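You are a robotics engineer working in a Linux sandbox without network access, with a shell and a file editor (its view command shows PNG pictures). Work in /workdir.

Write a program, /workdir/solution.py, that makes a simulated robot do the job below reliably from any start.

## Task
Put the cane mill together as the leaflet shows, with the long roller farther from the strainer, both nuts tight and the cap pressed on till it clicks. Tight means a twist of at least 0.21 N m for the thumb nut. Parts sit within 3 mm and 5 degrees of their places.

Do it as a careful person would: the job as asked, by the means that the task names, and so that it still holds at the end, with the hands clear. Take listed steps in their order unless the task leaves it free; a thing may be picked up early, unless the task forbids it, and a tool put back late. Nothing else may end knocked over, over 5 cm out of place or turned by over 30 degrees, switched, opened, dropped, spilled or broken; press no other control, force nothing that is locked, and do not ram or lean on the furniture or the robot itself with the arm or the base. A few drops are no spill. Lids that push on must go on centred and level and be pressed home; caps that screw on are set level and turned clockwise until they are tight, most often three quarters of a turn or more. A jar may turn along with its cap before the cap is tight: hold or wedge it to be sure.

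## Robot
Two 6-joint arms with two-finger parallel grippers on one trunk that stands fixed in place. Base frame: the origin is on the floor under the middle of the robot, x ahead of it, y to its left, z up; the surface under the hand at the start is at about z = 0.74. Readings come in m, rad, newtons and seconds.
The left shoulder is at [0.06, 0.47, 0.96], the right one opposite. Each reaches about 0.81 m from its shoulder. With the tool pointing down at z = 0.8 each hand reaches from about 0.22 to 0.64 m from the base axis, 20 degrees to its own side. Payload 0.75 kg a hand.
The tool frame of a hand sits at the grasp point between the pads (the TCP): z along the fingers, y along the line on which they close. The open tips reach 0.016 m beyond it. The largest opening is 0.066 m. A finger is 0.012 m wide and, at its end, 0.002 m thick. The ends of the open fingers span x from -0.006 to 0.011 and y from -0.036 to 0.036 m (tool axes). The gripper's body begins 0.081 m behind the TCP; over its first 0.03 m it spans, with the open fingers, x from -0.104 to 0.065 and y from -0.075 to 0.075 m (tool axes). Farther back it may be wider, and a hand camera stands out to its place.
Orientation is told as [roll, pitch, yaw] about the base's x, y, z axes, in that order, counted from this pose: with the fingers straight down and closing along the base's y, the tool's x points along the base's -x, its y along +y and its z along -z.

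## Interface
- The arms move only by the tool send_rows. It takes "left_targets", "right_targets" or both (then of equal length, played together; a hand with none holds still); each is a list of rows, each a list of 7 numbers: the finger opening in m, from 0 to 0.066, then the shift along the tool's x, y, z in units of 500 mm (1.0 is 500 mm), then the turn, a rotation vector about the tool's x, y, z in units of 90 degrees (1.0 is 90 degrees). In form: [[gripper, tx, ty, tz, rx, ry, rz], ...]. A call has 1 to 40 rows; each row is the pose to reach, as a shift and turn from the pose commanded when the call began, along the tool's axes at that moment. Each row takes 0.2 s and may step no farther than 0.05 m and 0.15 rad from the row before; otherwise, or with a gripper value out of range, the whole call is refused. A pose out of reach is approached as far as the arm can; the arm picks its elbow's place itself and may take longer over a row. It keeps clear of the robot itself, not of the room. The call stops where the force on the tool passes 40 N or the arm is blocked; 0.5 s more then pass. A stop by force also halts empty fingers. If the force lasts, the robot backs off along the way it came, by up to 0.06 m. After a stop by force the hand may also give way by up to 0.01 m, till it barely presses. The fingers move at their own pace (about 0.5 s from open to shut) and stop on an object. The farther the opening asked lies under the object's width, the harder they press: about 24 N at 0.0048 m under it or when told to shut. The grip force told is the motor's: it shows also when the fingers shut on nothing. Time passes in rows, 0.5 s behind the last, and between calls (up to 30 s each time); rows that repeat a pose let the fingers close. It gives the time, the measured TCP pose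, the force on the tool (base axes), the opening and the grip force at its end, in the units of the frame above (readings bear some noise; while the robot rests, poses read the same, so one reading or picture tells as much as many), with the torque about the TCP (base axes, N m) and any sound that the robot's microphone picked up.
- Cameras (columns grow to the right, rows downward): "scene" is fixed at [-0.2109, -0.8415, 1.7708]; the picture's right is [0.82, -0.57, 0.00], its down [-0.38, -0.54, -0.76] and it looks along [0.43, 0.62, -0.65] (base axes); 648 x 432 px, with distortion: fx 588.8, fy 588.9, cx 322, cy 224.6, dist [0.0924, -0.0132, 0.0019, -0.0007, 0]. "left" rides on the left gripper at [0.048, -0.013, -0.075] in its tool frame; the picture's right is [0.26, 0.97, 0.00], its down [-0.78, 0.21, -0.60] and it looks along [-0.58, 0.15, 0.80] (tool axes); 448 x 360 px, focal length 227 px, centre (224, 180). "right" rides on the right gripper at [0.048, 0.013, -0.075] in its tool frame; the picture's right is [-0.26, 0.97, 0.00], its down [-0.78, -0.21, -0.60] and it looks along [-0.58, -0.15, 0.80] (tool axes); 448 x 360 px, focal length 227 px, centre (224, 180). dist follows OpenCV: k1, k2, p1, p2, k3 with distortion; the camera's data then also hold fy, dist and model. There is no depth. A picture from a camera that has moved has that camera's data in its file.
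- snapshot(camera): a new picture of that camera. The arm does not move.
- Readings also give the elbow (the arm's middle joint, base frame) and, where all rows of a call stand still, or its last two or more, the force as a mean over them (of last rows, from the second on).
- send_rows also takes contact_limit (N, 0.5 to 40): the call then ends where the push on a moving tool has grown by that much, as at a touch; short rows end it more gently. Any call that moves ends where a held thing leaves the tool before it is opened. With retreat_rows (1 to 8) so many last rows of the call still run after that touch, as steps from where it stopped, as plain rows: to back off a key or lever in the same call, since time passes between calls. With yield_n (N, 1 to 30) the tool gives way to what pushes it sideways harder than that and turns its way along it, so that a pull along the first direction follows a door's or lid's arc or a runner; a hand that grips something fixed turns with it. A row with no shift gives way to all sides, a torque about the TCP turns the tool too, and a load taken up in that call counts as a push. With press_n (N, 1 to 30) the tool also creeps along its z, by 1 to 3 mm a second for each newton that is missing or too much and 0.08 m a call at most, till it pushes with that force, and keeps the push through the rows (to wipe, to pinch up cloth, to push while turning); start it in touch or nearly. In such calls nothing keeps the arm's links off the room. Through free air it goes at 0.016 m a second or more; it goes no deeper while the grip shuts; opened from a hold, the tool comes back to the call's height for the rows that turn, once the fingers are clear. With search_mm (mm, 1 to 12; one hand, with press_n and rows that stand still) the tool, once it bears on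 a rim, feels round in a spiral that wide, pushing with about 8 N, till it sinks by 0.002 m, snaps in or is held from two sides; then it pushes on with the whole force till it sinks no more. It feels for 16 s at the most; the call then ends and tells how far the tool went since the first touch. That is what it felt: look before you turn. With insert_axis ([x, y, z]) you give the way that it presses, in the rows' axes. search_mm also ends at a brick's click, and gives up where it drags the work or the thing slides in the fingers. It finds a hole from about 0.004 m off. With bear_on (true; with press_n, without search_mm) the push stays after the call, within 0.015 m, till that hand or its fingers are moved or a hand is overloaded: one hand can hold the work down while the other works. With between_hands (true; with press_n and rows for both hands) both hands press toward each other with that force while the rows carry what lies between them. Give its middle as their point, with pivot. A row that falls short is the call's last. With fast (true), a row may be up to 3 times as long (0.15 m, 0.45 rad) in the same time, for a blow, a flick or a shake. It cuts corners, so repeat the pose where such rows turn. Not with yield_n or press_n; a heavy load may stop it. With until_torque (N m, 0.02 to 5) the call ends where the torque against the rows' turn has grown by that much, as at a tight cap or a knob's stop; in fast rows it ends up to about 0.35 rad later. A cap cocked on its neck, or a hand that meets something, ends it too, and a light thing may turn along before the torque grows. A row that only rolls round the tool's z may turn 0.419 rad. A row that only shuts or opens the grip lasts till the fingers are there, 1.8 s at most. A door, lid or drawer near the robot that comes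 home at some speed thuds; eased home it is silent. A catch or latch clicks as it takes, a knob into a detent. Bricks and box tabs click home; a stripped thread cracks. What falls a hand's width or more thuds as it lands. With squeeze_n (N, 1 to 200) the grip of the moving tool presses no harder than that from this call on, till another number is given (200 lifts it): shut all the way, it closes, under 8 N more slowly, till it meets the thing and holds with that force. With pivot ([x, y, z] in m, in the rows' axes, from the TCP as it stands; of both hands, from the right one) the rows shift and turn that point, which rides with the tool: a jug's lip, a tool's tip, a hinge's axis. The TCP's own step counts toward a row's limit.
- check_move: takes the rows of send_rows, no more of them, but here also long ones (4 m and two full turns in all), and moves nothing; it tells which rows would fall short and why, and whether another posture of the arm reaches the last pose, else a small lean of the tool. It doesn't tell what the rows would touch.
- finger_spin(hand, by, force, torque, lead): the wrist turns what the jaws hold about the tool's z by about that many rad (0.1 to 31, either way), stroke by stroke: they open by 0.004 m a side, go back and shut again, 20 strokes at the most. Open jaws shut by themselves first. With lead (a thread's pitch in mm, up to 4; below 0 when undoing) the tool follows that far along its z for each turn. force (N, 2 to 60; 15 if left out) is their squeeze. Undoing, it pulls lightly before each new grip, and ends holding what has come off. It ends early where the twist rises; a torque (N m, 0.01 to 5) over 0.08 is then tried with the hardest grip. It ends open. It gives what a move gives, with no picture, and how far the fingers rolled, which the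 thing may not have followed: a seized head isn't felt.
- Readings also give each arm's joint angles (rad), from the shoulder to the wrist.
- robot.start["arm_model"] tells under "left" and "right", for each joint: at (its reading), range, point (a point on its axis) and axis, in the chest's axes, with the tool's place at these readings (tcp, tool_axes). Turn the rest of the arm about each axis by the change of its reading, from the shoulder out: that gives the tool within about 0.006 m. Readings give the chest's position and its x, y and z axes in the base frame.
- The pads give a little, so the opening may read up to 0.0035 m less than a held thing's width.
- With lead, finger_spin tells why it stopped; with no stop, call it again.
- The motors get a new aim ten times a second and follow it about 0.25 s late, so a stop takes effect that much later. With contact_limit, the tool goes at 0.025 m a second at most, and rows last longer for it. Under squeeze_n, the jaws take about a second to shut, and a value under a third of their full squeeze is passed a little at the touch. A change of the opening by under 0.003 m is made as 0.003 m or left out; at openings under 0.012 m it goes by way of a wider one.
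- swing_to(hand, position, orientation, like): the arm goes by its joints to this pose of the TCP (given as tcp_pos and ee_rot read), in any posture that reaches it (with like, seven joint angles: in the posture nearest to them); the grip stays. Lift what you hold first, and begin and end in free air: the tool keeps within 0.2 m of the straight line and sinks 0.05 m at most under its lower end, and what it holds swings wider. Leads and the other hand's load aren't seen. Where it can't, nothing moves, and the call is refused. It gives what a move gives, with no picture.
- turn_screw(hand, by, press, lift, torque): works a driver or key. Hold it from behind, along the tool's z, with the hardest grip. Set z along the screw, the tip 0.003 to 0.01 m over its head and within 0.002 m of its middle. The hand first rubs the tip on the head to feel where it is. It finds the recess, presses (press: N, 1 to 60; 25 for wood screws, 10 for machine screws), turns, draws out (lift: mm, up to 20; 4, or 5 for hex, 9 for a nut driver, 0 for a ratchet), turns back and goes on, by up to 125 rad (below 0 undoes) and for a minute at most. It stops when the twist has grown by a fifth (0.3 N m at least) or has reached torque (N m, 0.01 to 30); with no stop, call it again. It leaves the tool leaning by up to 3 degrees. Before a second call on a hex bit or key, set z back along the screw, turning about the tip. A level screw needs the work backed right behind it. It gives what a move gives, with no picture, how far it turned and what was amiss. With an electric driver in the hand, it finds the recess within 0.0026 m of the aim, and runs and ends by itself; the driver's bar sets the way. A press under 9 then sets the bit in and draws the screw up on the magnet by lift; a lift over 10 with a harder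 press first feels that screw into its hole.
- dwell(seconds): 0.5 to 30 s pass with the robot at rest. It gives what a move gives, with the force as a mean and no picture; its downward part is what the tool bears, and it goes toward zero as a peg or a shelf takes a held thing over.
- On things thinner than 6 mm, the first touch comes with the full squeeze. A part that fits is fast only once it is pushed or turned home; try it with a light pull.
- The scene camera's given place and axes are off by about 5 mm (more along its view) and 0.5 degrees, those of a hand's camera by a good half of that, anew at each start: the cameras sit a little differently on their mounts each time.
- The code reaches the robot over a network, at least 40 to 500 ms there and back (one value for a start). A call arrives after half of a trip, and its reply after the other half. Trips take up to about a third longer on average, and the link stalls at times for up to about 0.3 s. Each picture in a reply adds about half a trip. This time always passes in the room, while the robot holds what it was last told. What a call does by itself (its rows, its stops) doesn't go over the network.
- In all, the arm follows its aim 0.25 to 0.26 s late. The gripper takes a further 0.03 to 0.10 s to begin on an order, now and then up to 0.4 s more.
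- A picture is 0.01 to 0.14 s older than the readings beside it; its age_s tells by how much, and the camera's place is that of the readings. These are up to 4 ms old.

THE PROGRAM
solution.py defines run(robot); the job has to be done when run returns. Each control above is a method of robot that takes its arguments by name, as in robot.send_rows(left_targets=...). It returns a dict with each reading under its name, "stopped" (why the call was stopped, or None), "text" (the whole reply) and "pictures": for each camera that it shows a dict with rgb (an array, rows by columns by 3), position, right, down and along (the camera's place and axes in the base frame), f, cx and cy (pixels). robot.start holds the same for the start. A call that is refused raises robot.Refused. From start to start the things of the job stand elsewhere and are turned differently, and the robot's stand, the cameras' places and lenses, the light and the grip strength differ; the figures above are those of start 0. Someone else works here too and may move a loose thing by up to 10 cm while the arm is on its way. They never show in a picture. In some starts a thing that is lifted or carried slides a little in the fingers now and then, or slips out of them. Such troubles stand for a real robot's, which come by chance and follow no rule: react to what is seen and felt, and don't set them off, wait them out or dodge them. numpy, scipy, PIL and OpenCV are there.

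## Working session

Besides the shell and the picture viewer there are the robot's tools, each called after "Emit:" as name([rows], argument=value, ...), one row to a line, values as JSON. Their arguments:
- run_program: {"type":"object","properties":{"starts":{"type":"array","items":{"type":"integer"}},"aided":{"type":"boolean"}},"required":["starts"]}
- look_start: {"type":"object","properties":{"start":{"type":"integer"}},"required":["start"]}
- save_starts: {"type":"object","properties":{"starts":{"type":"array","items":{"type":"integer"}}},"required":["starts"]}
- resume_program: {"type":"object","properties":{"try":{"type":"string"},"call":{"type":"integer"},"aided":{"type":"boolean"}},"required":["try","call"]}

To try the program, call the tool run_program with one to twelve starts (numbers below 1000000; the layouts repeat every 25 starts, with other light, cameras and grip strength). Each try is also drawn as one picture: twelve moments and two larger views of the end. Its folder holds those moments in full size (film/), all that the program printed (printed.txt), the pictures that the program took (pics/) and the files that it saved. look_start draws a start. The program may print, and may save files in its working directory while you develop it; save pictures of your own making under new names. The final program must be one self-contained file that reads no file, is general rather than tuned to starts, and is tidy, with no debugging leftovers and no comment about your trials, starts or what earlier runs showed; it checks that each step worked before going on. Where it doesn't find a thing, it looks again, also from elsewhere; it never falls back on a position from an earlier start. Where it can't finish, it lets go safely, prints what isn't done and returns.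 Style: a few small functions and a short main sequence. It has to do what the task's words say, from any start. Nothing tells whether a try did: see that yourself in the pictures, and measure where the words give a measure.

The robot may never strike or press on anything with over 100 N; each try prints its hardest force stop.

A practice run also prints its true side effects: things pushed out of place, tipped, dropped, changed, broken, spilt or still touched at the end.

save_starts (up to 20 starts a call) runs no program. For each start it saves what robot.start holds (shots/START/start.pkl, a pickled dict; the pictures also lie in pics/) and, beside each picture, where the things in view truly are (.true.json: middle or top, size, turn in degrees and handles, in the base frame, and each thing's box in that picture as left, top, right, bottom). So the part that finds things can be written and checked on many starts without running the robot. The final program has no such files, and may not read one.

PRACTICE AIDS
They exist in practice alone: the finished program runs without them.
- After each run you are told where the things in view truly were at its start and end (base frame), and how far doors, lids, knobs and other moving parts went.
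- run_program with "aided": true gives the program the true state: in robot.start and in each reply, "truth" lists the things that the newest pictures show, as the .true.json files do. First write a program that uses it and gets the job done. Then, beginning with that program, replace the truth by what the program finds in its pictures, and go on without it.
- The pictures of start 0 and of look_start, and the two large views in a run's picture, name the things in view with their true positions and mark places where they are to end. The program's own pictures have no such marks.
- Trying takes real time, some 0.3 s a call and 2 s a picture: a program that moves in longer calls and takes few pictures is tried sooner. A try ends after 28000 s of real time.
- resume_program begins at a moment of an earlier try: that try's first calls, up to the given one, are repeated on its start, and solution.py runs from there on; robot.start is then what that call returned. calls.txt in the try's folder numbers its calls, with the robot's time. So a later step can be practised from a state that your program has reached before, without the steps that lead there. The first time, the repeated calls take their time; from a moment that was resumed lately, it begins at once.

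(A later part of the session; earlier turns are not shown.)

```bash
cd /workdir && cat src/f_arm.py src/n_nuts.py
```

```text
# ---------------------------------------------------------------- moving an arm

OPEN = 0.066
PAD = np.array([3.5, 0, 11]) * MM
ROW_SHIFT, ROW_TURN, MOST_ROWS, SETTLING_ROWS = 0.049, 0.147, 40, 3
STIFFNESS, STRAIN_SHARES = np.array([43, 265, 227, 40, 37, 10]), np.array([1, 1, 0.85, 1, 0.6, 0])
RUNG, RUNGS = 0.02, (0, 1, 3, 5, 8, 11, 14)
# The elbow's angle when it is straight, the least that it is ever sent to, and the least that it lifts to.
STRAIGHT_ELBOW, LEAST_BEND, LIFTING_BEND = 0.2, 0.33, 0.4
REVERSAL_COSTS = np.array([3, 20, 14, 0, 0, 0])


def bent(q, least):
    """The joint angles with the elbow bent by this much at least, and the tool about where it was."""
    return q + max(least - q[2], 0) * np.array([0, -0.5, 1, 0, -0.5, 0])


class Arm(Linkage):
    """Moves the tool to true poses, allowing for the slack that friction leaves in each joint."""

    def __init__(self, robot, side):
        super().__init__(robot.start, side)
        self.robot, self.opening, self.burden, self.clicked = robot, OPEN, 0.0, False
        self.read(robot.start)
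        self.heading, self.wanted, self.aim = np.zeros(6), self.q, self.q

    def read(self, reply):
        self.reply, self.q = reply, self.angles(reply)
        self.width = reply[self.side + "_gripper_width"]

    @property
    def tool(self):
        return self.true_pose(self.q)

    def slack(self, q, heading):
        """How far the joints stay from their aim while they turn this way."""
        lever = self.loads(q)
        middle = np.array([0, 0.044 * lever[1], 0.018 * lever[2], 0, 0.001, 0])
        play = np.array([0.0018, 0.002 + 0.033 * lever[1], 0.0063, 0.0013, 0.0028, 0.0024])
        sag = -self.jacobian(q)[2] * self.burden / STIFFNESS
        return middle + sag - heading * (play + np.abs(sag) * [0, 0.49, 0.2, 0.1, 0.1, 0])

    def heading_for(self, q):
        heading = np.where(np.abs(q - self.wanted) > 0.0003, np.sign(q - self.wanted), self.heading)
        return np.maximum(heading, [-1, 1 if self.burden and self.steepest > -np.inf else -1, -1, -1, -1, -1])

    def steps(self, start, end, pace):
        """Joint angles from start to end, no more than a part of a row's length apart."""
        gap = difference(self.forward(end), self.forward(start))
        most = np.where(np.arange(6) == 2, 0.25 * np.clip(min(start[2], end[2]) - STRAIGHT_ELBOW, 0.1, 0.8), 0.2)
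        count = 1 + int(max(np.linalg.norm(gap[:3]) / ROW_SHIFT, np.linalg.norm(gap[3:]) / ROW_TURN, *np.abs(end - start) / most) / pace)
        while True:
            angles = np.linspace(start, end, count + 1)
            poses = [self.forward(q) for q in angles]
            gaps = np.array([difference(a, b) for a, b in zip(poses, poses[1:])]).reshape(-1, 2, 3)
            if np.all(np.linalg.norm(gaps, axis=2) < [ROW_SHIFT, ROW_TURN]):
                return list(angles[1:])
            count += 1

    def send(self, aims, openings, **options):
        origin = inverse(self.forward(self.aim))
        shifts = [origin @ self.forward(aim) for aim in aims]
        rows = [[opening, *T[:3, 3] / 0.5, *rotvec(T) / (np.pi / 2)] for opening, T in zip(openings, shifts)]
        try:
            self.read(self.robot.send_rows(**{self.side + "_targets": np.array(rows, float).tolist()}, **options))
        except self.robot.Refused as refusal:
            raise Setback(f"a move was refused: {refusal}") from None
        self.aim, self.opening = aims[-1], openings[-1]
        self.clicked |= any(sound in str(self.reply.get("heard")) for sound in ("click", "snap"))
        if "heard" in self.reply["text"]: P('HEARD', extra(self.reply))  # dbg
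        stopped = self.reply["stopped"] or ("the arm fell short" if "out of reach" in self.reply["text"] else None)
        if self.q[2] < STRAIGHT_ELBOW - 0.04:
            stopped = self.refold()
        if stopped:
            P('STOPPED', stopped, extra(self.reply))  # dbg
            self.heading, self.wanted, self.aim = np.zeros(6), self.q, self.q
        return stopped

    def refold(self):
        """Brings an elbow that has swung past straight back to its usual side."""
        q = bent(self.q, 0.6) - [0, 0.04, 0, 0, 0, 0]
        T = self.forward(q)
        orientation = Rotation.from_matrix(T[:3, :3] @ FINGERS_DOWN.T).as_euler("xyz")
        with contextlib.suppress(self.robot.Refused):
            self.read(self.robot.swing_to(hand=self.side, position=T[:3, 3].tolist(), orientation=orientation.tolist(),
                                          like=np.insert(q * self.signs, 2, 0).tolist()))
        return "the elbow swung past straight"

    def follow(self, path, opening=None, pace=0.8, free=True, **options):
        """Goes through joint readings. In free air, the readings at the end correct the aim."""
        aims, opening = [self.aim], self.opening if opening is None else opening
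        for q in path:
            q = np.clip(bent(q, LEAST_BEND), *(self.limits + np.outer([1, -2, 1, 1, 1, 1], [0.015, -0.015])).T)
            self.heading = self.heading_for(q)
            taut = self.wanted - self.slack(self.wanted, self.heading)
            if np.abs(taut - aims[-1]).max() > 0.012:
                aims += self.steps(aims[-1], taut, 1.0)
            aims += self.steps(aims[-1], q - self.slack(q, self.heading), pace)
            self.wanted = q
        aims += aims[-1:] * SETTLING_ROWS
        for first in range(1, len(aims), MOST_ROWS):
            batch = aims[first:first + MOST_ROWS]
            if stopped := self.send(batch, [opening] * len(batch), **options):
                raise Setback(stopped)
        if free:
            self.relax()

    def glide(self, T, opening=None, step=0.02, **options):
        """Goes straight to a true pose."""
        start = self.true_pose(self.wanted)
        gap = difference(T, start)
        count = 1 + int(max(np.linalg.norm(gap[:3]) / step, np.linalg.norm(gap[3:]) / 0.1))
        return self.follow([self.readings_for(moved(start, gap[:3] * t, gap[3:] * t)) for t in np.arange(1, count + 1) / count],
                           opening, **options)

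    @property
    def steepest(self):
        """The least angle that the shoulder can rise to. Overloaded, it can only hold and sink."""
        return self.q[1] if self.moment(self.q + self.misreading(self.q), self.burden) > SHOULDER_TORQUE else -np.inf

    def column(self, q):
        """Readings from q upward, a rung apart: straight up where the arm can, else in the shoulder's arc or the elbow's."""
        path, steepest = [q], self.steepest
        while len(path) <= RUNGS[-1]:
            T = self.true_pose(q)
            higher = self.backward(raised(T, RUNG)) - self.misreading(q)
            if self.ease(higher) < -0.15 or higher[2] < min(q[2], LIFTING_BEND + 0.05) or (self.burden and higher[1] > q[1] - 0.008):
                higher = self.levelled(q - [0, RUNG / 0.55, 0, 0, 0, 0], T[2, :3])
            if higher[1] < steepest:
                higher = self.levelled(np.r_[q[:2], np.clip(q[2] - RUNG / 0.25, LIFTING_BEND, q[2]), q[3:]], T[2, :3])
            path.append(q := higher if self.ease(higher) > min(self.ease(q), -0.3) else q)
        return path

    def crossing(self, start, end, level, swerve):
        """Readings from start to end. A burdened shoulder rises first, a load is kept level, and the wrist may turn off to one side."""
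        corners = [np.r_[start[0], end[1], start[2:]] if self.burden and end[1] < start[1] else start]
        corners += [np.r_[start[0] + swerve, q[1:]] for q in (corners[0], end) if swerve]
        legs = [np.linspace(a, b, int(np.ceil(np.abs(b - a).max() / 0.06)) + 1)[1:] for a, b in zip([start] + corners, corners + [end])]
        path, ups = np.concatenate(legs + [[end]]), [self.true_pose(q)[2, :3] for q in (start, end)]
        return [self.levelled(q, up) if level else q for q, up in zip(path, unit(np.linspace(*ups, len(path))))]

    def risks(self, path, terrain, balls):
        """What each step of a path risks by closeness, by a joint's end, or by an overloaded shoulder having to rise."""
        path = np.array(path)
        stalls = (np.diff(path[:, 1], prepend=path[0, 1]) < -0.005) & (self.moment(path, self.burden) > SHOULDER_TORQUE + 0.3)
        ends = np.any((path < self.limits[:, 0]) | (path > self.limits[:, 1] + 0.02), 1)
        return 5 * np.exp(-self.clearance(terrain, np.array([self.true_pose(q) for q in path]), balls) / 0.008) + 10 * (stalls | ends)

    def route(self, T, terrain, load, rungs):
        """The way to a tool pose that risks least, crossing over at one of these rungs: its risk, its rise and crossing, and its descent."""
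        balls = gripper_balls(OPEN) if load is None else np.r_[gripper_balls(self.width), load_balls(load)]
        up, down, ways = self.column(self.q), self.column(self.readings_for(T)), []
        up_risks, down_risks = (np.minimum(risks, 1 + 9 * (risks > 10)) + 0.05 for risks in
                                (self.risks(up, terrain, balls), self.risks(down[::-1], terrain, balls)[::-1]))
        for swerve, i, j in itertools.product((0, 0.35, -0.35) if self.burden else (0,), rungs, rungs):
            risk = up_risks[:i + 1].sum() + down_risks[:j + 1].sum() + 4 * bool(swerve)
            if all(risk < way[0] for way in ways):
                across = self.crossing(up[i], down[j], load is not None, swerve)
                ways.append((risk + self.risks(across, terrain, balls).sum(), up[1:i + 1] + across, down[:j][::-1]))
        return min(ways, key=lambda way: way[0])

    def nearest(self, T, point, moving, leeway):
        """The readings that bring a point of the tool closest to its place in pose T by these joints, and the misfit."""
        q, scale = self.wanted, 1 / np.array([0.00025] * 3 + [leeway[0], *leeway])
        for _ in range(4):
            gap = difference(T @ pose(point), self.true_pose(q) @ pose(point)) * scale
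            J = self.jacobian(q + self.misreading(q), point) * scale[:, None] * moving
            q = q + np.linalg.solve(J.T @ J + 4 * np.eye(6), J.T @ gap)
        return q, gap @ gap

    def nudge(self, T, point=PAD, leeway=(0.008, 0.02), opening=None, free=True):
        """A short, exact move of a point of the tool. The tool leans and turns a little rather than let a big joint turn back."""
        choices = []
        for big in itertools.product((1, 0), repeat=3):
            q, misfit = self.nearest(T, point, np.r_[big, 1, 1, 1], leeway)
            heading = self.heading_for(q)
            rising = 1e5 if q[1] < min(self.steepest, self.wanted[1]) - 0.0003 else 40 * (heading[1] < 0)
            choices.append((misfit + sum(big) + rising + (heading != self.heading) @ REVERSAL_COSTS, q))
        q = min(choices, key=lambda choice: choice[0])[1]
        count = 1 + int(np.linalg.norm(T[:3, 3] - self.true_pose(self.wanted)[:3, 3]) / 0.003)
        return self.follow(np.linspace(self.wanted, q, count + 1)[1:], opening, free=free)

    def swayed(self, aim, point, shifts):
        """The aim changed so that the wrist shifts a point of the tool by each of these level shifts."""
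        J = self.jacobian(self.q + self.misreading(self.q), point)[:2, 3:5]
        aims = np.tile(aim, (len(shifts), 1))
        aims[:, 3:5] += np.asarray(shifts)[:, :2] @ J @ np.linalg.inv(J.T @ J + 0.001 * np.eye(2))
        return list(aims)

    def wiggle(self, size, point):
        """Rubs a point of the tool about, quickly along the arm and slowly across it, where the arm is softer."""
        phase, outward = np.linspace(0, 2 * np.pi, 33)[1:, None], about(2, self.q[0])
        shifts = (size + 0.001) * np.sin(8 * phase) * outward[:, 0] + 2 * size * np.sin(phase) * outward[:, 1]
        aims = self.swayed(self.aim, point, shifts) + [self.aim] * SETTLING_ROWS
        return self.send(aims, [self.opening] * len(aims))

    def lean(self, force, point, sways=()):
        """Bears straight down with a point of the tool by straining each joint as that force would, and eases off.

        Meanwhile the wrist sways that point by these level shifts. Gives the tool's pose under the load.
        """
        strain = self.jacobian(self.q + self.misreading(self.q), point)[2] * -force / STIFFNESS * STRAIN_SHARES
        self.heading = np.where(np.abs(strain) > 0.004, np.sign(strain), self.heading)
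        rest = self.q - self.slack(self.q, self.heading)
        aims = self.steps(self.aim, rest, 1) + list(np.linspace(rest, rest + strain, 3 + int(force / 4))[1:])
        for aim in self.swayed(aims[-1], point, sways) if len(sways) else []:
            aims += list(np.linspace(aims[-1], aim, 4)[1:]) + [aim]
        aims += aims[-1:] * SETTLING_ROWS
        self.send(aims, [self.opening] * len(aims))
        pressed = self.tool
        P('  lean', force, self.reply.get(self.side + '_mean force'), extra(self.reply))  # dbg
        aims = list(np.linspace(self.aim, self.q - self.slack(self.q, self.heading), 4)[1:])
        self.send(aims, [self.opening] * len(aims))
        self.wanted = self.q
        return pressed

    def relax(self):
        """Takes the pose that the tool has come to as the one wanted."""
        self.wanted, self.aim = self.q, self.q - self.slack(self.q, self.heading)

    def grip(self, opening, rows=3):
        self.send([self.aim] * rows, [opening] * rows)

    def view(self, picture, q):
        view = View(picture, self.mount)
        view.mask = finger_mask(view, self.width)
        view.arm, view.q, view.camera = self, q, self.true_pose(q) @ self.mount
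        view.picture = picture  # dbg
        return view

    def snapshot(self):
        picture = self.robot.snapshot(camera=self.side)["pictures"][self.side]
        self.q = self.sharpened(self.q, camera_pose(picture) @ inverse(self.given_mount))
        return picture, self.q

    def look(self):
        return self.view(*self.snapshot())


# ---------------------------------------------------------------- turning the nuts down

LEAD, NUT_OPENING = 1.25 * MM / (2 * np.pi), 0.042
STROKE_STEP, FIRM_TWIST, TIGHT_TWIST = 0.1, 0.3, 0.42
STROKE_TILTS = (0, 15, 22, 30, 38, 45)


def longest_run(flags):
    bounds = np.flatnonzero(np.diff(np.r_[0, flags, 0])).reshape(-1, 2)
    return slice(*max(bounds, key=np.diff, default=(0, 0)))


def plan_stroke(cell, nut):
    """The arm that can make the longest clockwise stroke round a nut, and its tool poses in the nut's frame."""
    terrain, choices = cell.terrain(nut), []
    for arm, tilt in itertools.product(cell.arms, np.radians(STROKE_TILTS)):
        x, y, _ = arm.outward(nut.pose) @ nut.pose[:3, :3]
        pad, height = PAD * [tilt > 0, 1, 1], 0.0055 + 0.005 * (np.cos(tilt) + np.sin(tilt))
        tools = np.array([pose(height * UP - axes @ pad, axes) for axes in aimed(np.arctan2(y, x) - np.arange(-2.8, 2.8, STROKE_STEP), tilt)])
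        stroke = tools[longest_run(merits(arm, terrain, raised(nut.pose, 0.003) @ tools, NUT_OPENING, 0.01) > 0.15)]
        choices.append((len(stroke) - 6 * tilt, arm, stroke))
    _, arm, stroke = max(choices, key=lambda choice: choice[0] if len(choice[2]) > 3 else -99)
    if len(stroke) <= 3:
        raise Setback("the nut is out of reach")
    return arm, stroke


def is_tight(twists):
    """Whether the twists read so far (N m) end high, over what friction in the joints makes them read anyway."""
    risen = twists - max(np.median(twists), 0.06)
    return twists[-1] > TIGHT_TWIST or np.all(risen[-3:] > 0.25) or np.sum(twists[-14:] > FIRM_TWIST) >= 6


class Tightening:
    """Turns a nut down its post: in long strokes while it is high, then in short steps, reading the twist."""

    def __init__(self, cell, nut):
        self.cell, self.nut, (self.arm, self.stroke) = cell, nut, plan_stroke(cell, nut)
        self.at, self.last = len(self.stroke) // 2, len(self.stroke) - 1
        self.idle = np.ptp(self.arm.backward(nut.pose @ self.stroke, 0.01), axis=0) < 0.02
        P(' stroke', self.arm.side, len(self.stroke), 'tilt %.0f' % np.degrees(np.pi - tilt_of(self.stroke[0])))  # dbg
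        cell.use(self.arm)
        cell.travel(self.arm, raised(nut.pose, THREAD + 0.025) @ self.stroke[self.at], cell.terrain())
        self.measure()

    def measure(self):
        """Looks at the nut. Its height is counted from the turns made, unless it is seen to be quite another."""
        nut, planned = self.nut, self.nut.pose
        self.place, T = inspect(self.cell, self.arm, nut)
        nut.pose, height = planned, (T - self.place)[2, 3] - 0.001
        if height > THREAD + 0.004:
            nut.pose, nut.seat = raised(planned, height), None
            raise Setback("the nut is not on its thread")
        if abs(height - nut.height) > 0.003:
            nut.height = max(height, 0)

    def tool_at(self, index):
        """The tool's pose at a step of the stroke. A nut whose thread has yet to catch is pushed down a little."""
        starting = self.arm.opening == 0 and self.nut.height > THREAD - 0.0004
        return raised(self.place, max(self.nut.height, 0) - 0.003 * starting) @ self.stroke[index]

    def swing(self, end, **options):
        """Goes along the stroke. Joints that have no part in it are eased, lest they creep."""
        arm, way = self.arm, 1 if end > self.at else -1
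        path = [np.where(self.idle, arm.wanted, arm.readings_for(self.tool_at(index))) for index in range(self.at, end + way, way)[1:]]
        arm.heading, self.at = arm.heading * ~self.idle, end
        arm.follow(path, pace=0.95, **options)

    def let_go(self):
        self.arm.grip(NUT_OPENING, 1)
        self.arm.relax()

    def regrip(self):
        self.let_go()
        self.swing(0)
        for _ in range(5):
            if np.linalg.norm(difference(self.arm.tool @ pose(PAD), self.tool_at(0) @ pose(PAD))[:3]) < 0.0025:
                break
            self.arm.nudge(self.tool_at(0), leeway=(0.008, 0.05))
        self.arm.grip(0, 1)
        if not 0.025 < self.arm.width < 0.033:
            raise Setback("the fingers missed the nut")
        if self.nut.height > THREAD - 0.0004:
            self.arm.glide(raised(self.arm.tool, -0.003), free=False)

    def turn(self, steps):
        """Turns the nut by at most so many steps. Gives the twist (N m) at the end."""
        if self.at == self.last or self.arm.opening > 0:
            self.regrip()
        first, steps = self.at, min(steps, self.last - self.at)
        try:
            self.swing(first + steps, free=False, **({"until_torque": 0.2} if steps > 2 else {}))
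            twist = self.arm.reply[self.arm.side + "_wrist_torque"][2]
        except Setback:
            self.at = int(np.argmax(np.sum(self.stroke[:, :3, :3] * (inverse(self.place) @ self.arm.tool)[:3, :3], (1, 2))))
            twist = FIRM_TWIST
            self.let_go()
        self.nut.height -= (self.at - first) * STROKE_STEP * LEAD
        P(' turned', steps, mm(self.nut.height), 'w', mm(self.arm.width), mm(difference(self.arm.tool, self.tool_at(self.at))[:3]), twist)  # dbg
        return twist

    def run(self):
        """Turns till the twist is high, or till the pads slip over the lobes, having twisted as hard as they can."""
        twists = np.zeros(1)
        self.arm.glide(self.tool_at(self.at), NUT_OPENING)
        while not is_tight(twists) and self.nut.height > -0.002:
            free_run = int((self.nut.height / LEAD - 1.8) / STROKE_STEP)
            twists = np.r_[twists, self.turn(1 if twists[-6:].max() > FIRM_TWIST - 0.04 else max(free_run, 2))]
        tight = self.nut.height > -0.002
        self.nut.height = max(self.nut.height, 0)
        self.let_go()
        self.arm.follow(self.arm.column(self.arm.q)[1:3], OPEN)
        self.measure()
        if not tight or self.nut.height > 0.002:
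            raise Setback("the nut is not tight yet")
```

```bash
cd /workdir && cat src/a_geom.py | head -40; cat src/c_parts.py src/e_room.py; ls dev runs | head -150 | tr '\n' ' '
```

```text
import collections
import contextlib
import copy
import functools
import itertools

import cv2
import numpy as np
from scipy import ndimage
from scipy.spatial.transform import Rotation


class Setback(Exception):
    """A step did not go as meant."""


# ---------------------------------------------------------------- poses
# Poses are 4 x 4 matrices; lengths are in metres unless a name or a comment says mm.

MM = 1e-3
TABLE_Z = 0.74
UP = np.array([0.0, 0.0, 1.0])
FINGERS_DOWN = np.diag([-1.0, 1.0, -1.0])


def rot(vector):
    return cv2.Rodrigues(np.asarray(vector, float))[0]


def about(axis, angles):
    """Rotations about the x, y or z axis."""
    R = np.tile(np.eye(3), np.shape(angles) + (1, 1))
    i, j = (axis + 1) % 3, (axis + 2) % 3
    R[..., i, i] = R[..., j, j] = np.cos(angles)
    R[..., j, i], R[..., i, j] = np.sin(angles), -np.sin(angles)
    return R


def rotvec(matrix):
    return Rotation.from_matrix(matrix[:3, :3]).as_rotvec()
# ---------------------------------------------------------------- the mill and its parts (mm)

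def square(half):
    return rectangle(-half, half, -half, half)


def star(n, radii, phases):
    angles = (np.arange(n)[:, None] + phases) * 2 * np.pi / n
    return np.c_[(radii * np.cos(angles)).ravel(), (radii * np.sin(angles)).ravel()]


def pair(shape, y):
    return shape.shifted(y=y) + shape.shifted(y=-y)


def under(shape):
    return shape.at(pose(rotation=about(0, np.pi)))


def toward_robot(shape, y, z):
    return shape.at(pose([0, y * MM, z * MM], rot([0, -np.pi / 2, 0])))


def roller_shape(square_end):
    return (turned((7.0, 0), (7.8, 1), (7.8, 17.1), (23.7, 17.1), (23.7, 77.3), (22.6, 82.2),
                   (7.8, 82.2), (7.8, 106.7))
            + loft(square(5.1), [(1, 106.7), (1, square_end)]))


LONG, SHORT = "long roller", "short roller"
SEAT_Y, POST_Y, DECK = 27, 92.1, 43.4
TRAY = rectangle(-74.5, 57.8, -115.2, 115.2)
BASE = (loft(TRAY, [(1, 4.6), (1, 38.4)]) + loft(TRAY, [(1, 38.4), (1, DECK)]).blind()
        + loft(TRAY, [(1, 38.4), (1, 48.7)], solid=False)
        + (block(-74.5, -72.5, -115.2, 115.2, DECK, 48.7) + block(55.8, 57.8, -115.2, 115.2, DECK, 48.7)
           + pair(block(-74.5, 57.8, -1, 1, DECK, 48.7), 114.2)).blind()
        + bore(16.9, DECK).shifted(-46.2, -71.9) + toward_robot(turned((4.7, 74.5), (4.7, 96.2)), -71.9, 29.6)
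        + pair(turned((19, DECK), (19, 57.7)) + bore(13.4, 57.7), SEAT_Y)
        + pair(turned((2.8, DECK), (2.8, 56.5), (1.4, 58.5)).shifted(-51), 27)
        + pair(turned((8.9, DECK), (8.9, 135.8), (3.8, 135.8), (3.8, 159.8), (2.8, 160.8)), POST_Y))
PIN = turned((2.5, 144.7), (2.5, 155.2))
CRANK_ARM = turned((13.2, 0), (13.2, 15.7)) + mouth(square(5.6), 15.7) + under(mouth(square(5.6), 0)) + block(12, 101, -8.3, 8.3, 0, 7.4)
HANDLE = (turned((10.7, 0), (10.7, 7.4)) + turned((7.7, 8.4), (10.7, 19), (10.7, 51), (7, 57.7))).shifted(106.7)
SHAPES = {
    "bush": (turned((10, 0), (11.7, 2), (11.7, 10.7), (15.7, 10.7), (15.7, 17.8), (15.4, 18.5), (15, 19))
             + bore(8.8, 19) + under(bore(8.8, 0))),
    "strainer": (turned((13.8, 0), (16.7, 11.8), (20.5, 11.8), (20.5, 14.3)) + bore(14.7, 14.3)
                 + turned((6, 25.9), (6, 38.6), (5, 39.6))),
    LONG: roller_shape(144.7) + PIN,
    SHORT: roller_shape(127.3),
    "guide": (block(-13, 17.1, -36.9, 36.9, 0, 5.2) + block(13.4, 17.1, -25.8, 25.8, 5.2, 79.5)
              + pair(bore(3.6, 5.2), 27) + toward_robot(turned((16.8, -13.4), (20.2, 3)), 0, 54.3)),
    "bridge": block(-23.9, 23.9, -109.7, 109.7, 0, 10.6) + pair(bore(11.7, 10.6), 26.9) + pair(bore(4.6, 10.6), 91.9),
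    "nut": (loft(15.3 * polygon(10, np.pi / 10), [(0.93, 4.4), (1, 5.3), (1, 15.1), (0.93, 16)]) + turned((8.8, 0), (8.8, 4.4))
            + bore(4.2, 16) + under(bore(4.2, 0))),
    "gear": (loft(star(12, [21.5, 30.3, 30.3, 21.5], [-0.32, -0.094, 0.094, 0.32]), [(1, 0), (1, 9.8)], solid=False)
             + turned((22, 0), (22, 9.8)).blind() + turned((13, 9.8), (13, 21.8)) + mouth(square(5.7), 21.8)
             + under(mouth(square(5.7), 0))),
    "crank": CRANK_ARM + HANDLE,
    "cap": turned((12.2, 0), (12.2, 15.2), (10.4, 16.5)),
}

SHAFT_ENDS = {LONG: loft(square(5.1), [(1, 106.7), (1, 144.7)]) + PIN, SHORT: loft(square(5.1), [(1, 106.7), (1, 127.3)])}
HOLDER = block(-36, 36, -85, 85, 0, 24) + pair(bore(8.5, 24), 42)
LEAFLET = block(-4, 0, -220, 220, 0, 330).at(pose(rotation=about(1, 0.63)))
LEAFLET_FOOT = block(0, 12, -210, 210, 0, 4)
STAND = block(0, 177, -790, 790, 740, 843) + pair(turned((100, 843), (100, 1000)).shifted(60), 470)
UNKNOWN = block(170, 900, -700, 700, 740, 900)
ROLLERS, WEIGHTS = (LONG, SHORT), {LONG: 6.0, SHORT: 6.0, "bridge": 2.6, "guide": 2.0}
# By how much less of its outline a part may show than others do.
FAINTNESS = {LONG: 0.12, SHORT: 0.12}


# ---------------------------------------------------------------- the gripper and the room around it (mm)

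FINGER = np.array([[16, -1.2, 8.8, 0, 1.4], [0, -7.5, 12.2, 1, 8.5], [-20, -15, 16.5, 3, 18],
                   [-32, -20, 20, 4.5, 23], [-44, -25, 29, 6, 28], [-70, -22, 22, 6, 28]])


def box_points(low, high, spacing, radius):
    axes = [np.linspace(a, b, int(np.ceil((b - a) / spacing)) + 1) for a, b in zip(low, high)]
    points = np.stack(np.meshgrid(*axes), -1).reshape(-1, 3)
    points = points[np.any((points == low) | (points == high), 1)]
    return np.c_[points, np.full(len(points), radius)]


def finger_balls(z, spacing, radius):
    _, x0, x1, y0, y1 = (np.interp(-z, -FINGER[:, 0], column) for column in FINGER.T)
    balls = box_points([x0, y0, z], [x1, y1, z], spacing, radius)
    return balls[(balls[:, 0] == x0) | (balls[:, 0] == x1) | (balls[:, 1] == y0) | (balls[:, 1] == y1)]


FINGER_BALLS = np.concatenate([finger_balls(z, 6, 0) for z in (11, 5, -1, -8)]
                              + [finger_balls(z, 10, 1.5) for z in (-16, -24, -32, -40, -48, -58)]) * MM
BODY_BALLS = np.concatenate([
    box_points([-15, -70, -94], [17, 70, -76], 14, 9), box_points([-98, -13, -120], [-30, 13, -95], 14, 13),
    box_points([30, -3, -80], [40, 3, -78], 10, 6), box_points([49, -14, -82], [57, 14, -77], 9, 11),
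    [[0, 0, z, 38] for z in range(-110, -211, -20)]]) * MM


def gripper_balls(opening):
    """Balls (x, y, z, radius) that cover the gripper but for the very tips."""
    finger = FINGER_BALLS + [0, opening / 2, 0, 0]
    return np.r_[finger, finger * [1, -1, 1, 1], BODY_BALLS]


def finger_mask(view, opening):
    mask = np.zeros(view.mask.shape, np.uint8)
    corners = FINGER[:, [[1, 3, 0], [1, 4, 0], [2, 3, 0], [2, 4, 0]]] * MM + [0, opening / 2, 0]
    for side in (1, -1):
        pixels = np.rint(view.project(corners * [1, side, 1])).astype(np.int32)
        for low, high in zip(pixels, pixels[1:]):
            cv2.fillConvexPoly(mask, cv2.convexHull(np.r_[low, high]), 1)
    return cv2.dilate(mask, np.ones((5, 5), np.uint8)) > 0


def edge_points(shape, count=1):
    a, b = shape.edges[:, :1], shape.edges[:, 1:2]
    return (a + (b - a) * (np.arange(count) / count)[:, None]).reshape(-1, 3)


def load_balls(shape):
    points = edge_points(shape, 3)
    points = points[np.unique(np.rint(points / 0.007), axis=0, return_index=True)[1]]
    return np.c_[points, np.zeros(len(points))]


class Terrain:
    """The heights of what stands on the table. A way that is free at its foot is free all the way up."""
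    CELL, RINGS = 0.0015, np.array([0, 1, 2, 3, 4, 6, 8, 11, 15, 20, 26, 33, 42])

    def __init__(self, shapes, corner=(0.05, -0.72), size=(570, 960)):
        self.corner, self.size = np.array(corner), np.array(size)
        self.ground = np.full(size, TABLE_Z, np.float32)
        for shape in shapes:
            self.stamp(self.ground, shape)

    def layers(self):
        """The greatest height within each ring around each cell."""
        heights, layers = self.ground, np.zeros((*self.size, len(self.RINGS)), np.float32)
        for ring in range(self.RINGS[-1] + 1):
            layers[..., self.RINGS == ring] = heights[..., None]
            heights = cv2.dilate(heights, cv2.getStructuringElement(cv2.MORPH_RECT if ring % 2 else cv2.MORPH_CROSS, (3, 3)))
        return layers

    def cells(self, points):
        return np.clip(np.rint((points[..., :2] - self.corner) / self.CELL), 0, self.size - 1).astype(int)

    def heights(self, points):
        return self.ground[tuple(self.cells(points).T)]

    def rest(self, places, points):
        """The height at which a thing made of these points comes to rest over each place."""
        stride = np.array([self.size[1], 1])
        index = (self.cells(places) @ stride)[:, None] + np.rint(points[:, :2] / self.CELL).astype(int) @ stride
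        return np.max(np.take(self.ground, index, mode="clip") - points[:, 2].astype(np.float32), 1)

    def bears(self, shape):
        """How well a shape's place agrees with its resting on the terrain: 1 is well."""
        points = load_balls(shape)[:, :3]
        gaps = points[:, 2] - self.heights(points)
        return 1 / (1 + (max(gaps.min() - 0.002, -np.percentile(gaps, 8) - 0.002, 0) / 0.004) ** 2)

    def stamp(self, heights, shape):
        points = edge_points(shape, 6)
        cells = self.cells(points)
        np.maximum.at(heights, tuple(cells.T), points[:, 2])
        (i0, j0), (i1, j1) = cells.min(0), cells.max(0) + 1
        grid = np.stack(np.mgrid[i0:i1, j0:j1], -1) * self.CELL + self.corner
        for planes in shape.solids:
            slope = np.where(abs(planes[:, 2]) < 1e-6, 1e-6, planes[:, 2])
            levels = (self.CELL / 2 - grid @ planes[:, :2].T - planes[:, 3]) / slope
            top, bottom = levels[..., slope > 0].min(-1), levels[..., slope < 0].max(-1)
            heights[i0:i1, j0:j1] = np.maximum(heights[i0:i1, j0:j1], np.where(top > bottom, top - self.CELL / 2, 0))

    def gaps(self, points):
        cells = self.cells(points)
        above = points[..., 2:].astype(np.float32) - self.layers[cells[..., 0], cells[..., 1]]
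        beside = (np.r_[0, self.RINGS[:-1] + 0.5] * self.CELL).astype(np.float32)
        return np.sqrt((np.maximum(above, 0) ** 2 + beside ** 2).min(-1)) + np.minimum(above[..., 0], 0)

    def clearance(self, poses, balls):
        """The least gap (m) between the terrain and the balls, with their frame in each of these poses."""
        return np.concatenate([(self.gaps(balls[:, :3] @ T[:, :3, :3].transpose(0, 2, 1) + T[:, None, :3, 3]) - balls[:, 3]).min(-1)
                               for T in np.array_split(poses, 1 + len(poses) // 60)])
dev: aid.py aid_old.py all.sh an1.py an2.py an3.py an4.py an5.py ba.py cal.py cal0.py cal2.py cal3.py calib.pkl calls.py camtrue.pkl cbase.py cbase2.py cell0.py cell1.py cfing.py cfing2.py cgrip.py cgrip2.py ck.py close.py close2.py closeups.pkl cmd.py cparts.py cparts2.py e.py ed.py extras.py fine.py fine2.py fm.py fm2.py gba.py gba_state.pkl goalside.py layouts.py lean1.py lim.py lying.py med.pkl mock.py mont.py parts.tpl path.py play.py pp.pkl pp_new.pkl rec.py resid.py resume.txt rp.py seg.sh show.py slips.py src.py src_039 src_041 src_042 src_043 src_old1 stiff.py sv.py t.py t1.py t10.py t11.py t12.py t13.py t14.py t15.py t2.py t3.py t4.py t5.py t6.py t7.py t8.py t9.py theta.json tilt.py top.py tpl.py tplan.py vw.py world.py worlds x10.py x11.py x12.py x13.py x14.py x15.py x16.py x17.py x18.py x19.py x2.py x20.py x21.py x22.py x3.py x4.py x5.py x6.py x7.py x8.py x9.py xlib.py zoom.py  runs: 003_start0 004_start0 005_start0 006_start0 006_start1 006_start8 007_start0 008_start0 009_start0 010_start0 010_start1 011_start0 012_start0 013_start0 014_start0 014_start1 014_start2 015_start1 016_start0 016_start1 017_start0 017_start1 018_start1 019_start0 020_start0 021_start0 021_start1 021_start2 021_start3 021_start4 021_start6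 021_start7 
```

```bash
cd /workdir && ls runs/042_start1* -d; d=$(ls -d runs/042_start1* | head -1); ls -la --time-style=full-iso $d | head -30; head -c 1500 $d/calls.txt; echo; for r in 039 040 041 042 043; do for d in runs/${r}_*; do echo -n "$d $(stat -c %y $d/calls.txt | cut -c12-19) n=$(wc -l < $d/calls.txt) pics=$(ls $d/pics/*.png | wc -l) t=$(tail -1 $d/calls.txt | cut -c1-40); "; echo; done; done | cut -c1-120; cat dev/rec.py dev/x21.py dev/world.py | head -120
```

```text
runs/042_start100
runs/042_start103
runs/042_start110
runs/042_start111
runs/042_start112
runs/042_start118
runs/042_start119
runs/042_start120
runs/042_start121
runs/042_start122
runs/042_start123
runs/042_start124
total 52500
drwxr-xr-x   4 agent agent    4096 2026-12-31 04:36:32.250948807 +0000 .
drwxr-xr-x 114 agent agent    4096 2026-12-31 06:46:21.431233495 +0000 ..
-rw-r--r--   1 agent agent   26108 1970-01-01 00:00:00.000000000 +0000 calls.txt
-rw-r--r--   1 agent agent 1324474 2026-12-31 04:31:40.525184450 +0000 ck_1056.pkl
-rw-r--r--   1 agent agent 1324266 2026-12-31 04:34:02.928467192 +0000 ck_1120.pkl
-rw-r--r--   1 agent agent 1324939 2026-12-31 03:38:41.814365835 +0000 ck_126.pkl
-rw-r--r--   1 agent agent 1325014 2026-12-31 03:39:01.848660211 +0000 ck_138.pkl
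-rw-r--r--   1 agent agent 1324944 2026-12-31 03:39:59.134824791 +0000 ck_165.pkl
-rw-r--r--   1 agent agent 1325019 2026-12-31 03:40:20.868615641 +0000 ck_177.pkl
-rw-r--r--   1 agent agent 1324961 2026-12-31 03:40:59.151387100 +0000 ck_201.pkl
-rw-r--r--   1 agent agent 1325037 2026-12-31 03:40:59.795193541 +0000 ck_202.pkl
-rw-r--r--   1 agent agent 1324968 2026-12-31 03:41:55.847206070 +0000 ck_227.pkl
-rw-r--r--   1 agent agent 1325044 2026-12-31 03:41:56.745949687 +0000 ck_228.pkl
-rw-r--r--   1 agent agent 1324974 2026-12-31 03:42:57.010551105 +0000 ck_253.pkl
-rw-r--r--   1 agent agent 1325050 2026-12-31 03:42:57.748870761 +0000 ck_254.pkl
-rw-r--r--   1 agent agent 1324985 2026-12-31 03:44:17.582608502 +0000 ck_283.pkl
-rw-r--r--   1 agent agent 1325058 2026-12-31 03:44:18.262300042 +0000 ck_284.pkl
-rw-r--r--   1 agent agent 1324988 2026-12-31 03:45:04.574983151 +0000 ck_303.pkl
-rw-r--r--   1 agent agent 1324993 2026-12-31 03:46:25.515353577 +0000 ck_339.pkl
-rw-r--r--   1 agent agent 1325072 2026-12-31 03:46:26.202924026 +0000 ck_340.pkl
-rw-r--r--   1 agent agent 1325005 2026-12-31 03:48:18.475029784 +0000 ck_373.pkl
-rw-r--r--   1 agent agent 1325063 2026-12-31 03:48:49.968442307 +0000 ck_385.pkl
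-rw-r--r--   1 agent agent 1324874 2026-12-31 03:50:11.294120729 +0000 ck_412.pkl
-rw-r--r--   1 agent agent 1324952 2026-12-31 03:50:47.236757257 +0000 ck_424.pkl
-rw-r--r--   1 agent agent 1324863 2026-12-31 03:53:19.478854043 +0000 ck_452.pkl
-rw-r--r--   1 agent agent 1324930 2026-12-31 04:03:00.161855861 +0000 ck_547.pkl
-rw-r--r--   1 agent agent 1324878 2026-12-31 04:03:57.602877366 +0000 ck_573.pkl
-rw-r--r--   1 agent agent 1324946 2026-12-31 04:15:22.930845459 +0000 ck_673.pkl
-rw-r--r--   1 agent agent 1324945 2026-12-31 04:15:31.969767370 +0000 ck_677.pkl
1 6.6 s send_rows
2 9.9 s send_rows
3 10.0 s snapshot
4 14.0 s send_rows
5 14.1 s snapshot
6 16.9 s send_rows
7 17.0 s snapshot
8 20.2 s send_rows
9 20.3 s snapshot
10 24.0 s send_rows
11 24.0 s snapshot
12 27.3 s send_rows
13 27.3 s snapshot
14 30.6 s send_rows
15 30.6 s snapshot
16 39.3 s send_rows
17 42.9 s send_rows
18 43.0 s snapshot
19 46.0 s send_rows
20 46.1 s snapshot
21 49.5 s send_rows
22 49.6 s snapshot
23 58.6 s send_rows
24 61.7 s send_rows
25 64.8 s send_rows
26 64.8 s snapshot
27 69.1 s send_rows
28 69.1 s snapshot
29 72.0 s send_rows
30 72.0 s snapshot
31 75.1 s send_rows
32 75.2 s snapshot
33 78.6 s send_rows
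34 78.7 s snapshot
35 81.9 s send_rows
36 82.0 s snapshot
37 85.2 s send_rows
38 85.3 s snapshot
39 94.0 s send_rows
40 97.5 s send_rows
41 97.6 s snapshot
42 100.8 s send_rows
43 100.9 s snapshot
44 104.2 s send_rows
45 104.2 s snapshot
46 119.3 s send_rows
47 124.0 s send_rows
48 124.1 s snapshot
49 130.6 s send_rows
50 132.2 s send_rows
51 132.2 s snapshot
52 137.9 s send_rows
53 139.5 s send_rows
54 139.6 s snapshot
55 145.5 s send_rows
56 147.0 s send_rows
57 147.1 s snapshot
58 154.2 s send_rows
59 154.3 s snapshot
60 159.7 s send_rows
61 159.8 s snapshot
62 165.1 s send_rows
63 170.7 s send_rows
64 170.8 s snapshot
65 177.5 s send_rows
66 179.0 s send_rows
67 179.1 s snapshot
68 185.1 s send_rows
69 186.6 s send_rows
70 186.7 s snapshot
71 192.4 s send_rows
72 193.9 s send_rows
73 194.0 s snapshot
74 200.9 s send_rows
75 200.9 s snapshot
76 205.8
runs/039_start0 00:00:00 n=912 pics=187 t=912 2426.3 s send_rows; 
runs/039_start1 00:00:00 n=568 pics=147 t=568 1559.9 s send_rows; 
runs/039_start11 00:00:00 n=299 pics=92 t=299 833.0 s send_rows; 
runs/039_start12 00:00:00 n=450 pics=96 t=450 1008.8 s send_rows; 
runs/039_start13 00:00:00 n=441 pics=96 t=441 1033.9 s send_rows; 
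runs/039_start2 00:00:00 n=578 pics=146 t=578 1626.4 s send_rows; 
runs/039_start21 00:00:00 n=1243 pics=281 t=1243 3401.5 s send_rows; 
runs/039_start24 00:00:00 n=467 pics=140 t=467 1354.6 s send_rows; 
runs/039_start4 00:00:00 n=507 pics=109 t=507 1251.2 s send_rows; 
runs/039_start5 00:00:00 n=695 pics=145 t=695 1569.7 s send_rows; 
runs/039_start6 00:00:00 n=415 pics=94 t=415 1027.0 s send_rows; 
runs/039_start9 00:00:00 n=751 pics=151 t=751 1607.9 s send_rows; 
runs/040_start13 00:00:00 n=259 pics=0 t=259 641.2 s send_rows; 
runs/041_start1 00:00:00 n=1070 pics=209 t=1070 2653.7 s send_rows; 
runs/041_start10 00:00:00 n=1187 pics=278 t=1187 3620.0 s send_rows; 
runs/041_start14 00:00:00 n=1285 pics=293 t=1285 3468.1 s send_rows; 
runs/041_start15 00:00:00 n=1177 pics=217 t=1177 3276.9 s send_rows; 
runs/041_start16 00:00:00 n=947 pics=299 t=947 2892.4 s send_rows; 
runs/041_start17 00:00:00 n=1182 pics=224 t=1182 2882.9 s send_rows; 
runs/041_start20 00:00:00 n=1046 pics=317 t=1046 3139.0 s send_rows; 
runs/041_start22 00:00:00 n=1368 pics=313 t=1368 3813.5 s send_rows; 
runs/041_start24 00:00:00 n=355 pics=101 t=355 941.8 s send_rows; 
runs/041_start3 00:00:00 n=464 pics=144 t=464 1222.7 s send_rows; 
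runs/041_start7 00:00:00 n=1233 pics=265 t=1233 3100.7 s send_rows; 
runs/041_start8 00:00:00 n=1387 pics=314 t=1387 3686.6 s send_rows; 
runs/042_start100 00:00:00 n=1166 pics=305 t=1166 3089.8 s send_rows; 
runs/042_start103 00:00:00 n=1309 pics=373 t=1309 3874.2 s send_rows; 
runs/042_start110 00:00:00 n=854 pics=167 t=854 2258.7 s send_rows; 
runs/042_start111 00:00:00 n=543 pics=155 t=543 1489.4 s send_rows; 
runs/042_start112 00:00:00 n=876 pics=182 t=876 2291.8 s send_rows; 
runs/042_start118 00:00:00 n=1054 pics=355 t=1054 3141.8 s send_rows; 
runs/042_start119 00:00:00 n=473 pics=131 t=473 1384.0 s send_rows; 
runs/042_start120 00:00:00 n=343 pics=105 t=343 924.5 s send_rows; 
runs/042_start121 00:00:00 n=1037 pics=199 t=1037 2867.7 s send_rows; 
runs/042_start122 00:00:00 n=914 pics=175 t=914 2530.8 s send_rows; 
runs/042_start123 00:00:00 n=826 pics=164 t=826 2185.3 s send_rows; 
runs/042_start124 00:00:00 n=742 pics=160 t=742 1971.6 s send_rows; 
runs/043_start101 00:00:00 n=910 pics=192 t=910 2521.2 s send_rows; 
runs/043_start102 00:00:00 n=1488 pics=348 t=1488 4286.9 s send_rows; 
runs/043_start104 00:00:00 n=928 pics=206 t=928 2462.8 s send_rows; 
runs/043_start105 00:00:00 n=385 pics=129 t=385 1228.7 s send_rows; 
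runs/043_start106 00:00:00 n=939 pics=209 t=939 2405.8 s send_rows; 
runs/043_start109 00:00:00 n=1191 pics=304 t=1191 3454.0 s send_rows; 
runs/043_start113 00:00:00 n=578 pics=207 t=578 1567.8 s send_rows; 
runs/043_start114 00:00:00 n=966 pics=199 t=966 2650.8 s send_rows; 
runs/043_start116 00:00:00 n=1328 pics=358 t=1328 4288.4 s send_rows; 
runs/043_start118 00:00:00 n=1507 pics=346 t=1507 4266.8 s send_rows; 
runs/043_start119 00:00:00 n=1341 pics=257 t=1341 3943.5 s send_rows; 
runs/043_start120 00:00:00 n=1009 pics=209 t=1009 2768.7 s send_rows; 
import pickle, time, traceback, os
np.set_printoptions(precision=1, suppress=True, linewidth=200)
class Recorder:
    def __init__(s, robot):
        s.robot, s.start, s.Refused = robot, robot.start, robot.Refused; s.first = 0
        s.log = [('start', {}, s.slim(robot.start))]; s.truth = robot.start.get('truth', []); s.last = robot.start; s.views = []
    @property
    def n(s): return s.first + len(s.log) - 1
    def slim(s, r):
        d = {a: b for a, b in r.items() if a != 'pictures'}
        d['pictures'] = {c: {a: b for a, b in p.items() if a != 'rgb'} for c, p in r['pictures'].items()}
        return d
    def __getattr__(s, n):
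        def call(**k):
            r = getattr(s.robot, n)(**k)
            s.log.append((n, k, s.slim(r))); s.truth = r.get('truth', s.truth)
            if 'left_tcp_pos' in r: s.last = r
            return r
        return call
    def save(s):
        open('first.txt', 'w').write(str(s.first))
        pickle.dump(s.log, open('log.pkl', 'wb')); pickle.dump(s.views, open('views.pkl', 'wb'))
class Dump(pickle.Pickler):
    def persistent_id(s, o):
        if isinstance(o, Recorder): return ('robot',)
        if isinstance(o, type) and globals().get(o.__name__) is o: return ('class', o.__name__)
        if isinstance(o, Grip): return next(('grip', k, g.index(o)) for k, g in GRIPS.items() if o in g)
        if isinstance(o, Seat): return ('seat', SEATS.index(o))
class Undump(pickle.Unpickler):
    def persistent_load(s, p): return ROBOT if p[0] == 'robot' else globals()[p[1]] if p[0] == 'class' else SEATS[p[1]] if p[0] == 'seat' else GRIPS[p[1]][p[2]]
def checkpoint(label, **state):
    Dump(open(f'ck_{ROBOT.n}.pkl', 'wb')).dump(state); P('#ck', label)
def resumed():
    if 'arm_model' in ROBOT.start and ROBOT.start.get('time_s', 1) == 0: return None
    d, n, *at = open('/workdir/dev/resume.txt').read().split(); ROBOT.first = int(at[0] if at else n)
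    return Undump(open(f'/workdir/runs/{d}/ck_{n}.pkl', 'rb')).load()
def P(*a): print(ROBOT.n, *a, file=open('dbg.txt', 'a'))
def extra(r): return [l for l in r['text'].split('\n') if not l.startswith(('left_', 'right_', 'left joints', 'right joints', 'truth', 'chest', 'time', 'stops so'))] or ''
def mm(d): return np.round(np.asarray(d) * 1e3, 1)
def run(robot):
    global ROBOT
    ROBOT = r = Recorder(robot); t = time.time(); c = time.process_time()
    try: experiment(r)
    except Exception: print(traceback.format_exc()[-500:]); P(traceback.format_exc())
    r.save(); print('calls', r.n, 'real s', round(time.time() - t), 'cpu', round(time.process_time() - c))
Part.stopovers=0; Cell.rollers_told=True
def experiment(r): job(r, 105, 5)
NAMES={'bronze bush':'bush','juice strainer':'strainer','feed guide':'guide','long roller':'long roller','short roller':'short roller','mill gear':'gear','mill bridge':'bridge','mill crank':'crank','thumb nut':'nut','shaft cap':'cap'}
MIDDLE={'bush':(0,0,9.5),'strainer':(0,0,20),'guide':(2,0,40),'long roller':(0,0,77.5),'short roller':(0,0,63.7),'gear':(0,0,11),'bridge':(0,0,5),'crank':(52.5,0,29),'nut':(0,0,8),'cap':(0,0,8.5)}
def from_truth(T):
    parts=[];mill=None;others=[]
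    for t in T:
        c=np.array(t['centre']); a=np.radians(t['yaw']); k=NAMES.get(t['name'])
        if 'base' in t['name']: mill=pose([c[0]+.018,c[1],TABLE_Z])
        elif k is None:
            s=np.array(t['size'])*500; others.append(block(-s[0],s[0],-s[1],s[1],-s[2],s[2]).at(pose(c,yaw=a)))
        else:
            R=rot(UP*(a+(np.pi/2 if k in('guide','bridge') else 0)))
            P=pose(c-R@np.array(MIDDLE[k])*MM,R)
            if t.get('tilt',0)<3: P[2,3]=TABLE_Z if abs(P[2,3]-TABLE_Z)<.003 else P[2,3]
            parts.append([k,P,t])
    return mill,parts,others
STEPS=[('bush',0,SEAT_Y,47),('bush',0,-SEAT_Y,47),('strainer',-46.2,-71.9,31.7),('long roller',0,SEAT_Y,50.3),('short roller',0,-SEAT_Y,50.3),('guide',-51,0,43.6),('bridge',0,0,136),
 ('bush',0,SEAT_Y,135.9),('bush',0,-SEAT_Y,135.9),('nut',0,POST_Y,146.6),('nut',0,-POST_Y,146.6),('gear',0,SEAT_Y,157),('gear',0,-SEAT_Y,157),('crank',0,SEAT_Y,178),('cap',0,SEAT_Y,195)]ls: cannot access 'runs/040_start13/pics/*.png': No such file or directory
```

```bash
cd /workdir && cat dev/aid.py | head -80; for r in 039 041 042 043; do echo $r; cat runs/${r}_*/printed.txt | grep '^calls' | tr '\n' ';'; echo; ls -d --time-style=full-iso -l runs/${r}_* | awk '{print $7}' | cut -c1-8 | sort | tr '\n' ' '; echo; done
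```

```text
def note(what, arm, v, kind, T, f, c):
    ROBOT.views.append(dict(what=what, call=getattr(v, 'call', ROBOT.n), side=arm.side, q=v.q, camera=v.camera, mount=arm.mount, errors=arm.errors, width=arm.width, kind=kind, T=T, f=f,
                            placed=[(p.kind, inverse(c.mill) @ p.pose) for p in c.parts if p.seat]))
def truth(part, near=None):
    T = [t for t in ROBOT.truth if NAMES.get(t['name']) == part.kind]
    if T:
        t = min(T, key=lambda t: np.linalg.norm(t['centre'] - (part.pose if near is None else near)[:3, 3])); P('  TRUTH', t['centre'], t['yaw'], t.get('tilt'), t['foot_top_z'])
class TimeUp(Exception): pass
def job(robot, minutes, setbacks=4, last=len(SEATS), skip=False):
    global MOST_SETBACKS, advance
    MOST_SETBACKS = setbacks; t0 = time.time(); st = resumed(); cell, first = (st['cell'], st['k']) if st else (Cell(robot), 0); plain = advance
    def advance(cell, seat):
        if time.time() - t0 > 60 * minutes or os.path.exists('/workdir/dev/stop'): raise TimeUp
        if cell.area is not None: checkpoint('%d real %.0f' % (SEATS.index(seat), time.time() - t0), cell=cell, k=SEATS.index(seat)); robot.save()
        return plain(cell, seat)
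    try:
        for k in range(first, last):
            if not fill(cell, SEATS[k]):
                print('FAILED', k, SEATS[k].kind); P('FAILED', k, SEATS[k].kind)
                if not (skip and SEATS[k].kind in ('strainer', 'guide', 'nut')): break
                free_hand(cell); lost = cell.loose(SEATS[k].kind)
                if not lost: cell.parts.append(Part(SEATS[k].kind, pose([.9, .6, TABLE_Z])))
        else: print('ALL DONE')
    except TimeUp: print('time up at', k)
    withdraw(cell)
039
calls 912 real s 3120 cpu 123;calls 568 real s 1764 cpu 160;calls 299 real s 881 cpu 58;calls 450 real s 1083 cpu 50;calls 441 real s 1107 cpu 43;calls 578 real s 2169 cpu 89;calls 1243 real s 3809 cpu 188;calls 467 real s 1361 cpu 158;calls 507 real s 1329 cpu 55;calls 695 real s 1645 cpu 58;calls 415 real s 1068 cpu 45;calls 751 real s 1599 cpu 56;
03:07:32 03:07:32 03:07:32 03:07:32 03:07:32 03:07:32 03:07:32 03:07:32 03:07:32 03:07:32 03:07:32 03:07:32 
041
calls 1070 real s 3638 cpu 110;calls 1187 real s 4344 cpu 190;calls 1285 real s 4689 cpu 181;calls 1177 real s 4781 cpu 83;calls 947 real s 2253 cpu 213;calls 1182 real s 3898 cpu 90;calls 1046 real s 2485 cpu 232;calls 1368 real s 5120 cpu 210;calls 355 real s 878 cpu 82;calls 464 real s 1052 cpu 97;calls 1233 real s 4018 cpu 132;calls 1387 real s 4371 cpu 165;
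01:11:23 01:13:38 01:34:52 01:38:52 01:57:35 02:01:53 02:03:35 02:09:27 02:10:23 02:15:02 02:16:35 02:22:06 
042
calls 1166 real s 3831 cpu 264;calls 1309 real s 4135 cpu 471;calls 854 real s 3316 cpu 87;calls 543 real s 1538 cpu 197;calls 876 real s 3491 cpu 150;calls 1054 real s 2837 cpu 472;calls 473 real s 1386 cpu 132;calls 343 real s 886 cpu 80;calls 1037 real s 4114 cpu 166;calls 914 real s 3817 cpu 87;calls 826 real s 3217 cpu 91;calls 742 real s 2682 cpu 128;
03:46:53 03:55:48 03:58:06 04:17:18 04:20:00 04:26:05 04:28:12 04:31:08 04:36:32 04:36:35 04:41:26 04:42:00 
043
calls 910 real s 3761 cpu 102;calls 1488 real s 6193 cpu 433;calls 928 real s 3337 cpu 144;calls 385 real s 1203 cpu 146;calls 939 real s 3247 cpu 167;calls 1191 real s 4068 cpu 274;calls 578 real s 1534 cpu 205;calls 966 real s 3905 cpu 105;calls 1328 real s 4988 cpu 644;calls 1507 real s 5441 cpu 375;calls 1341 real s 5863 cpu 233;calls 1009 real s 4169 cpu 141;
07:06:12 07:12:05 07:41:12 07:42:42 07:49:48 07:52:14 07:54:35 07:56:24 08:10:10 08:17:57 08:24:41 08:30:30 
```

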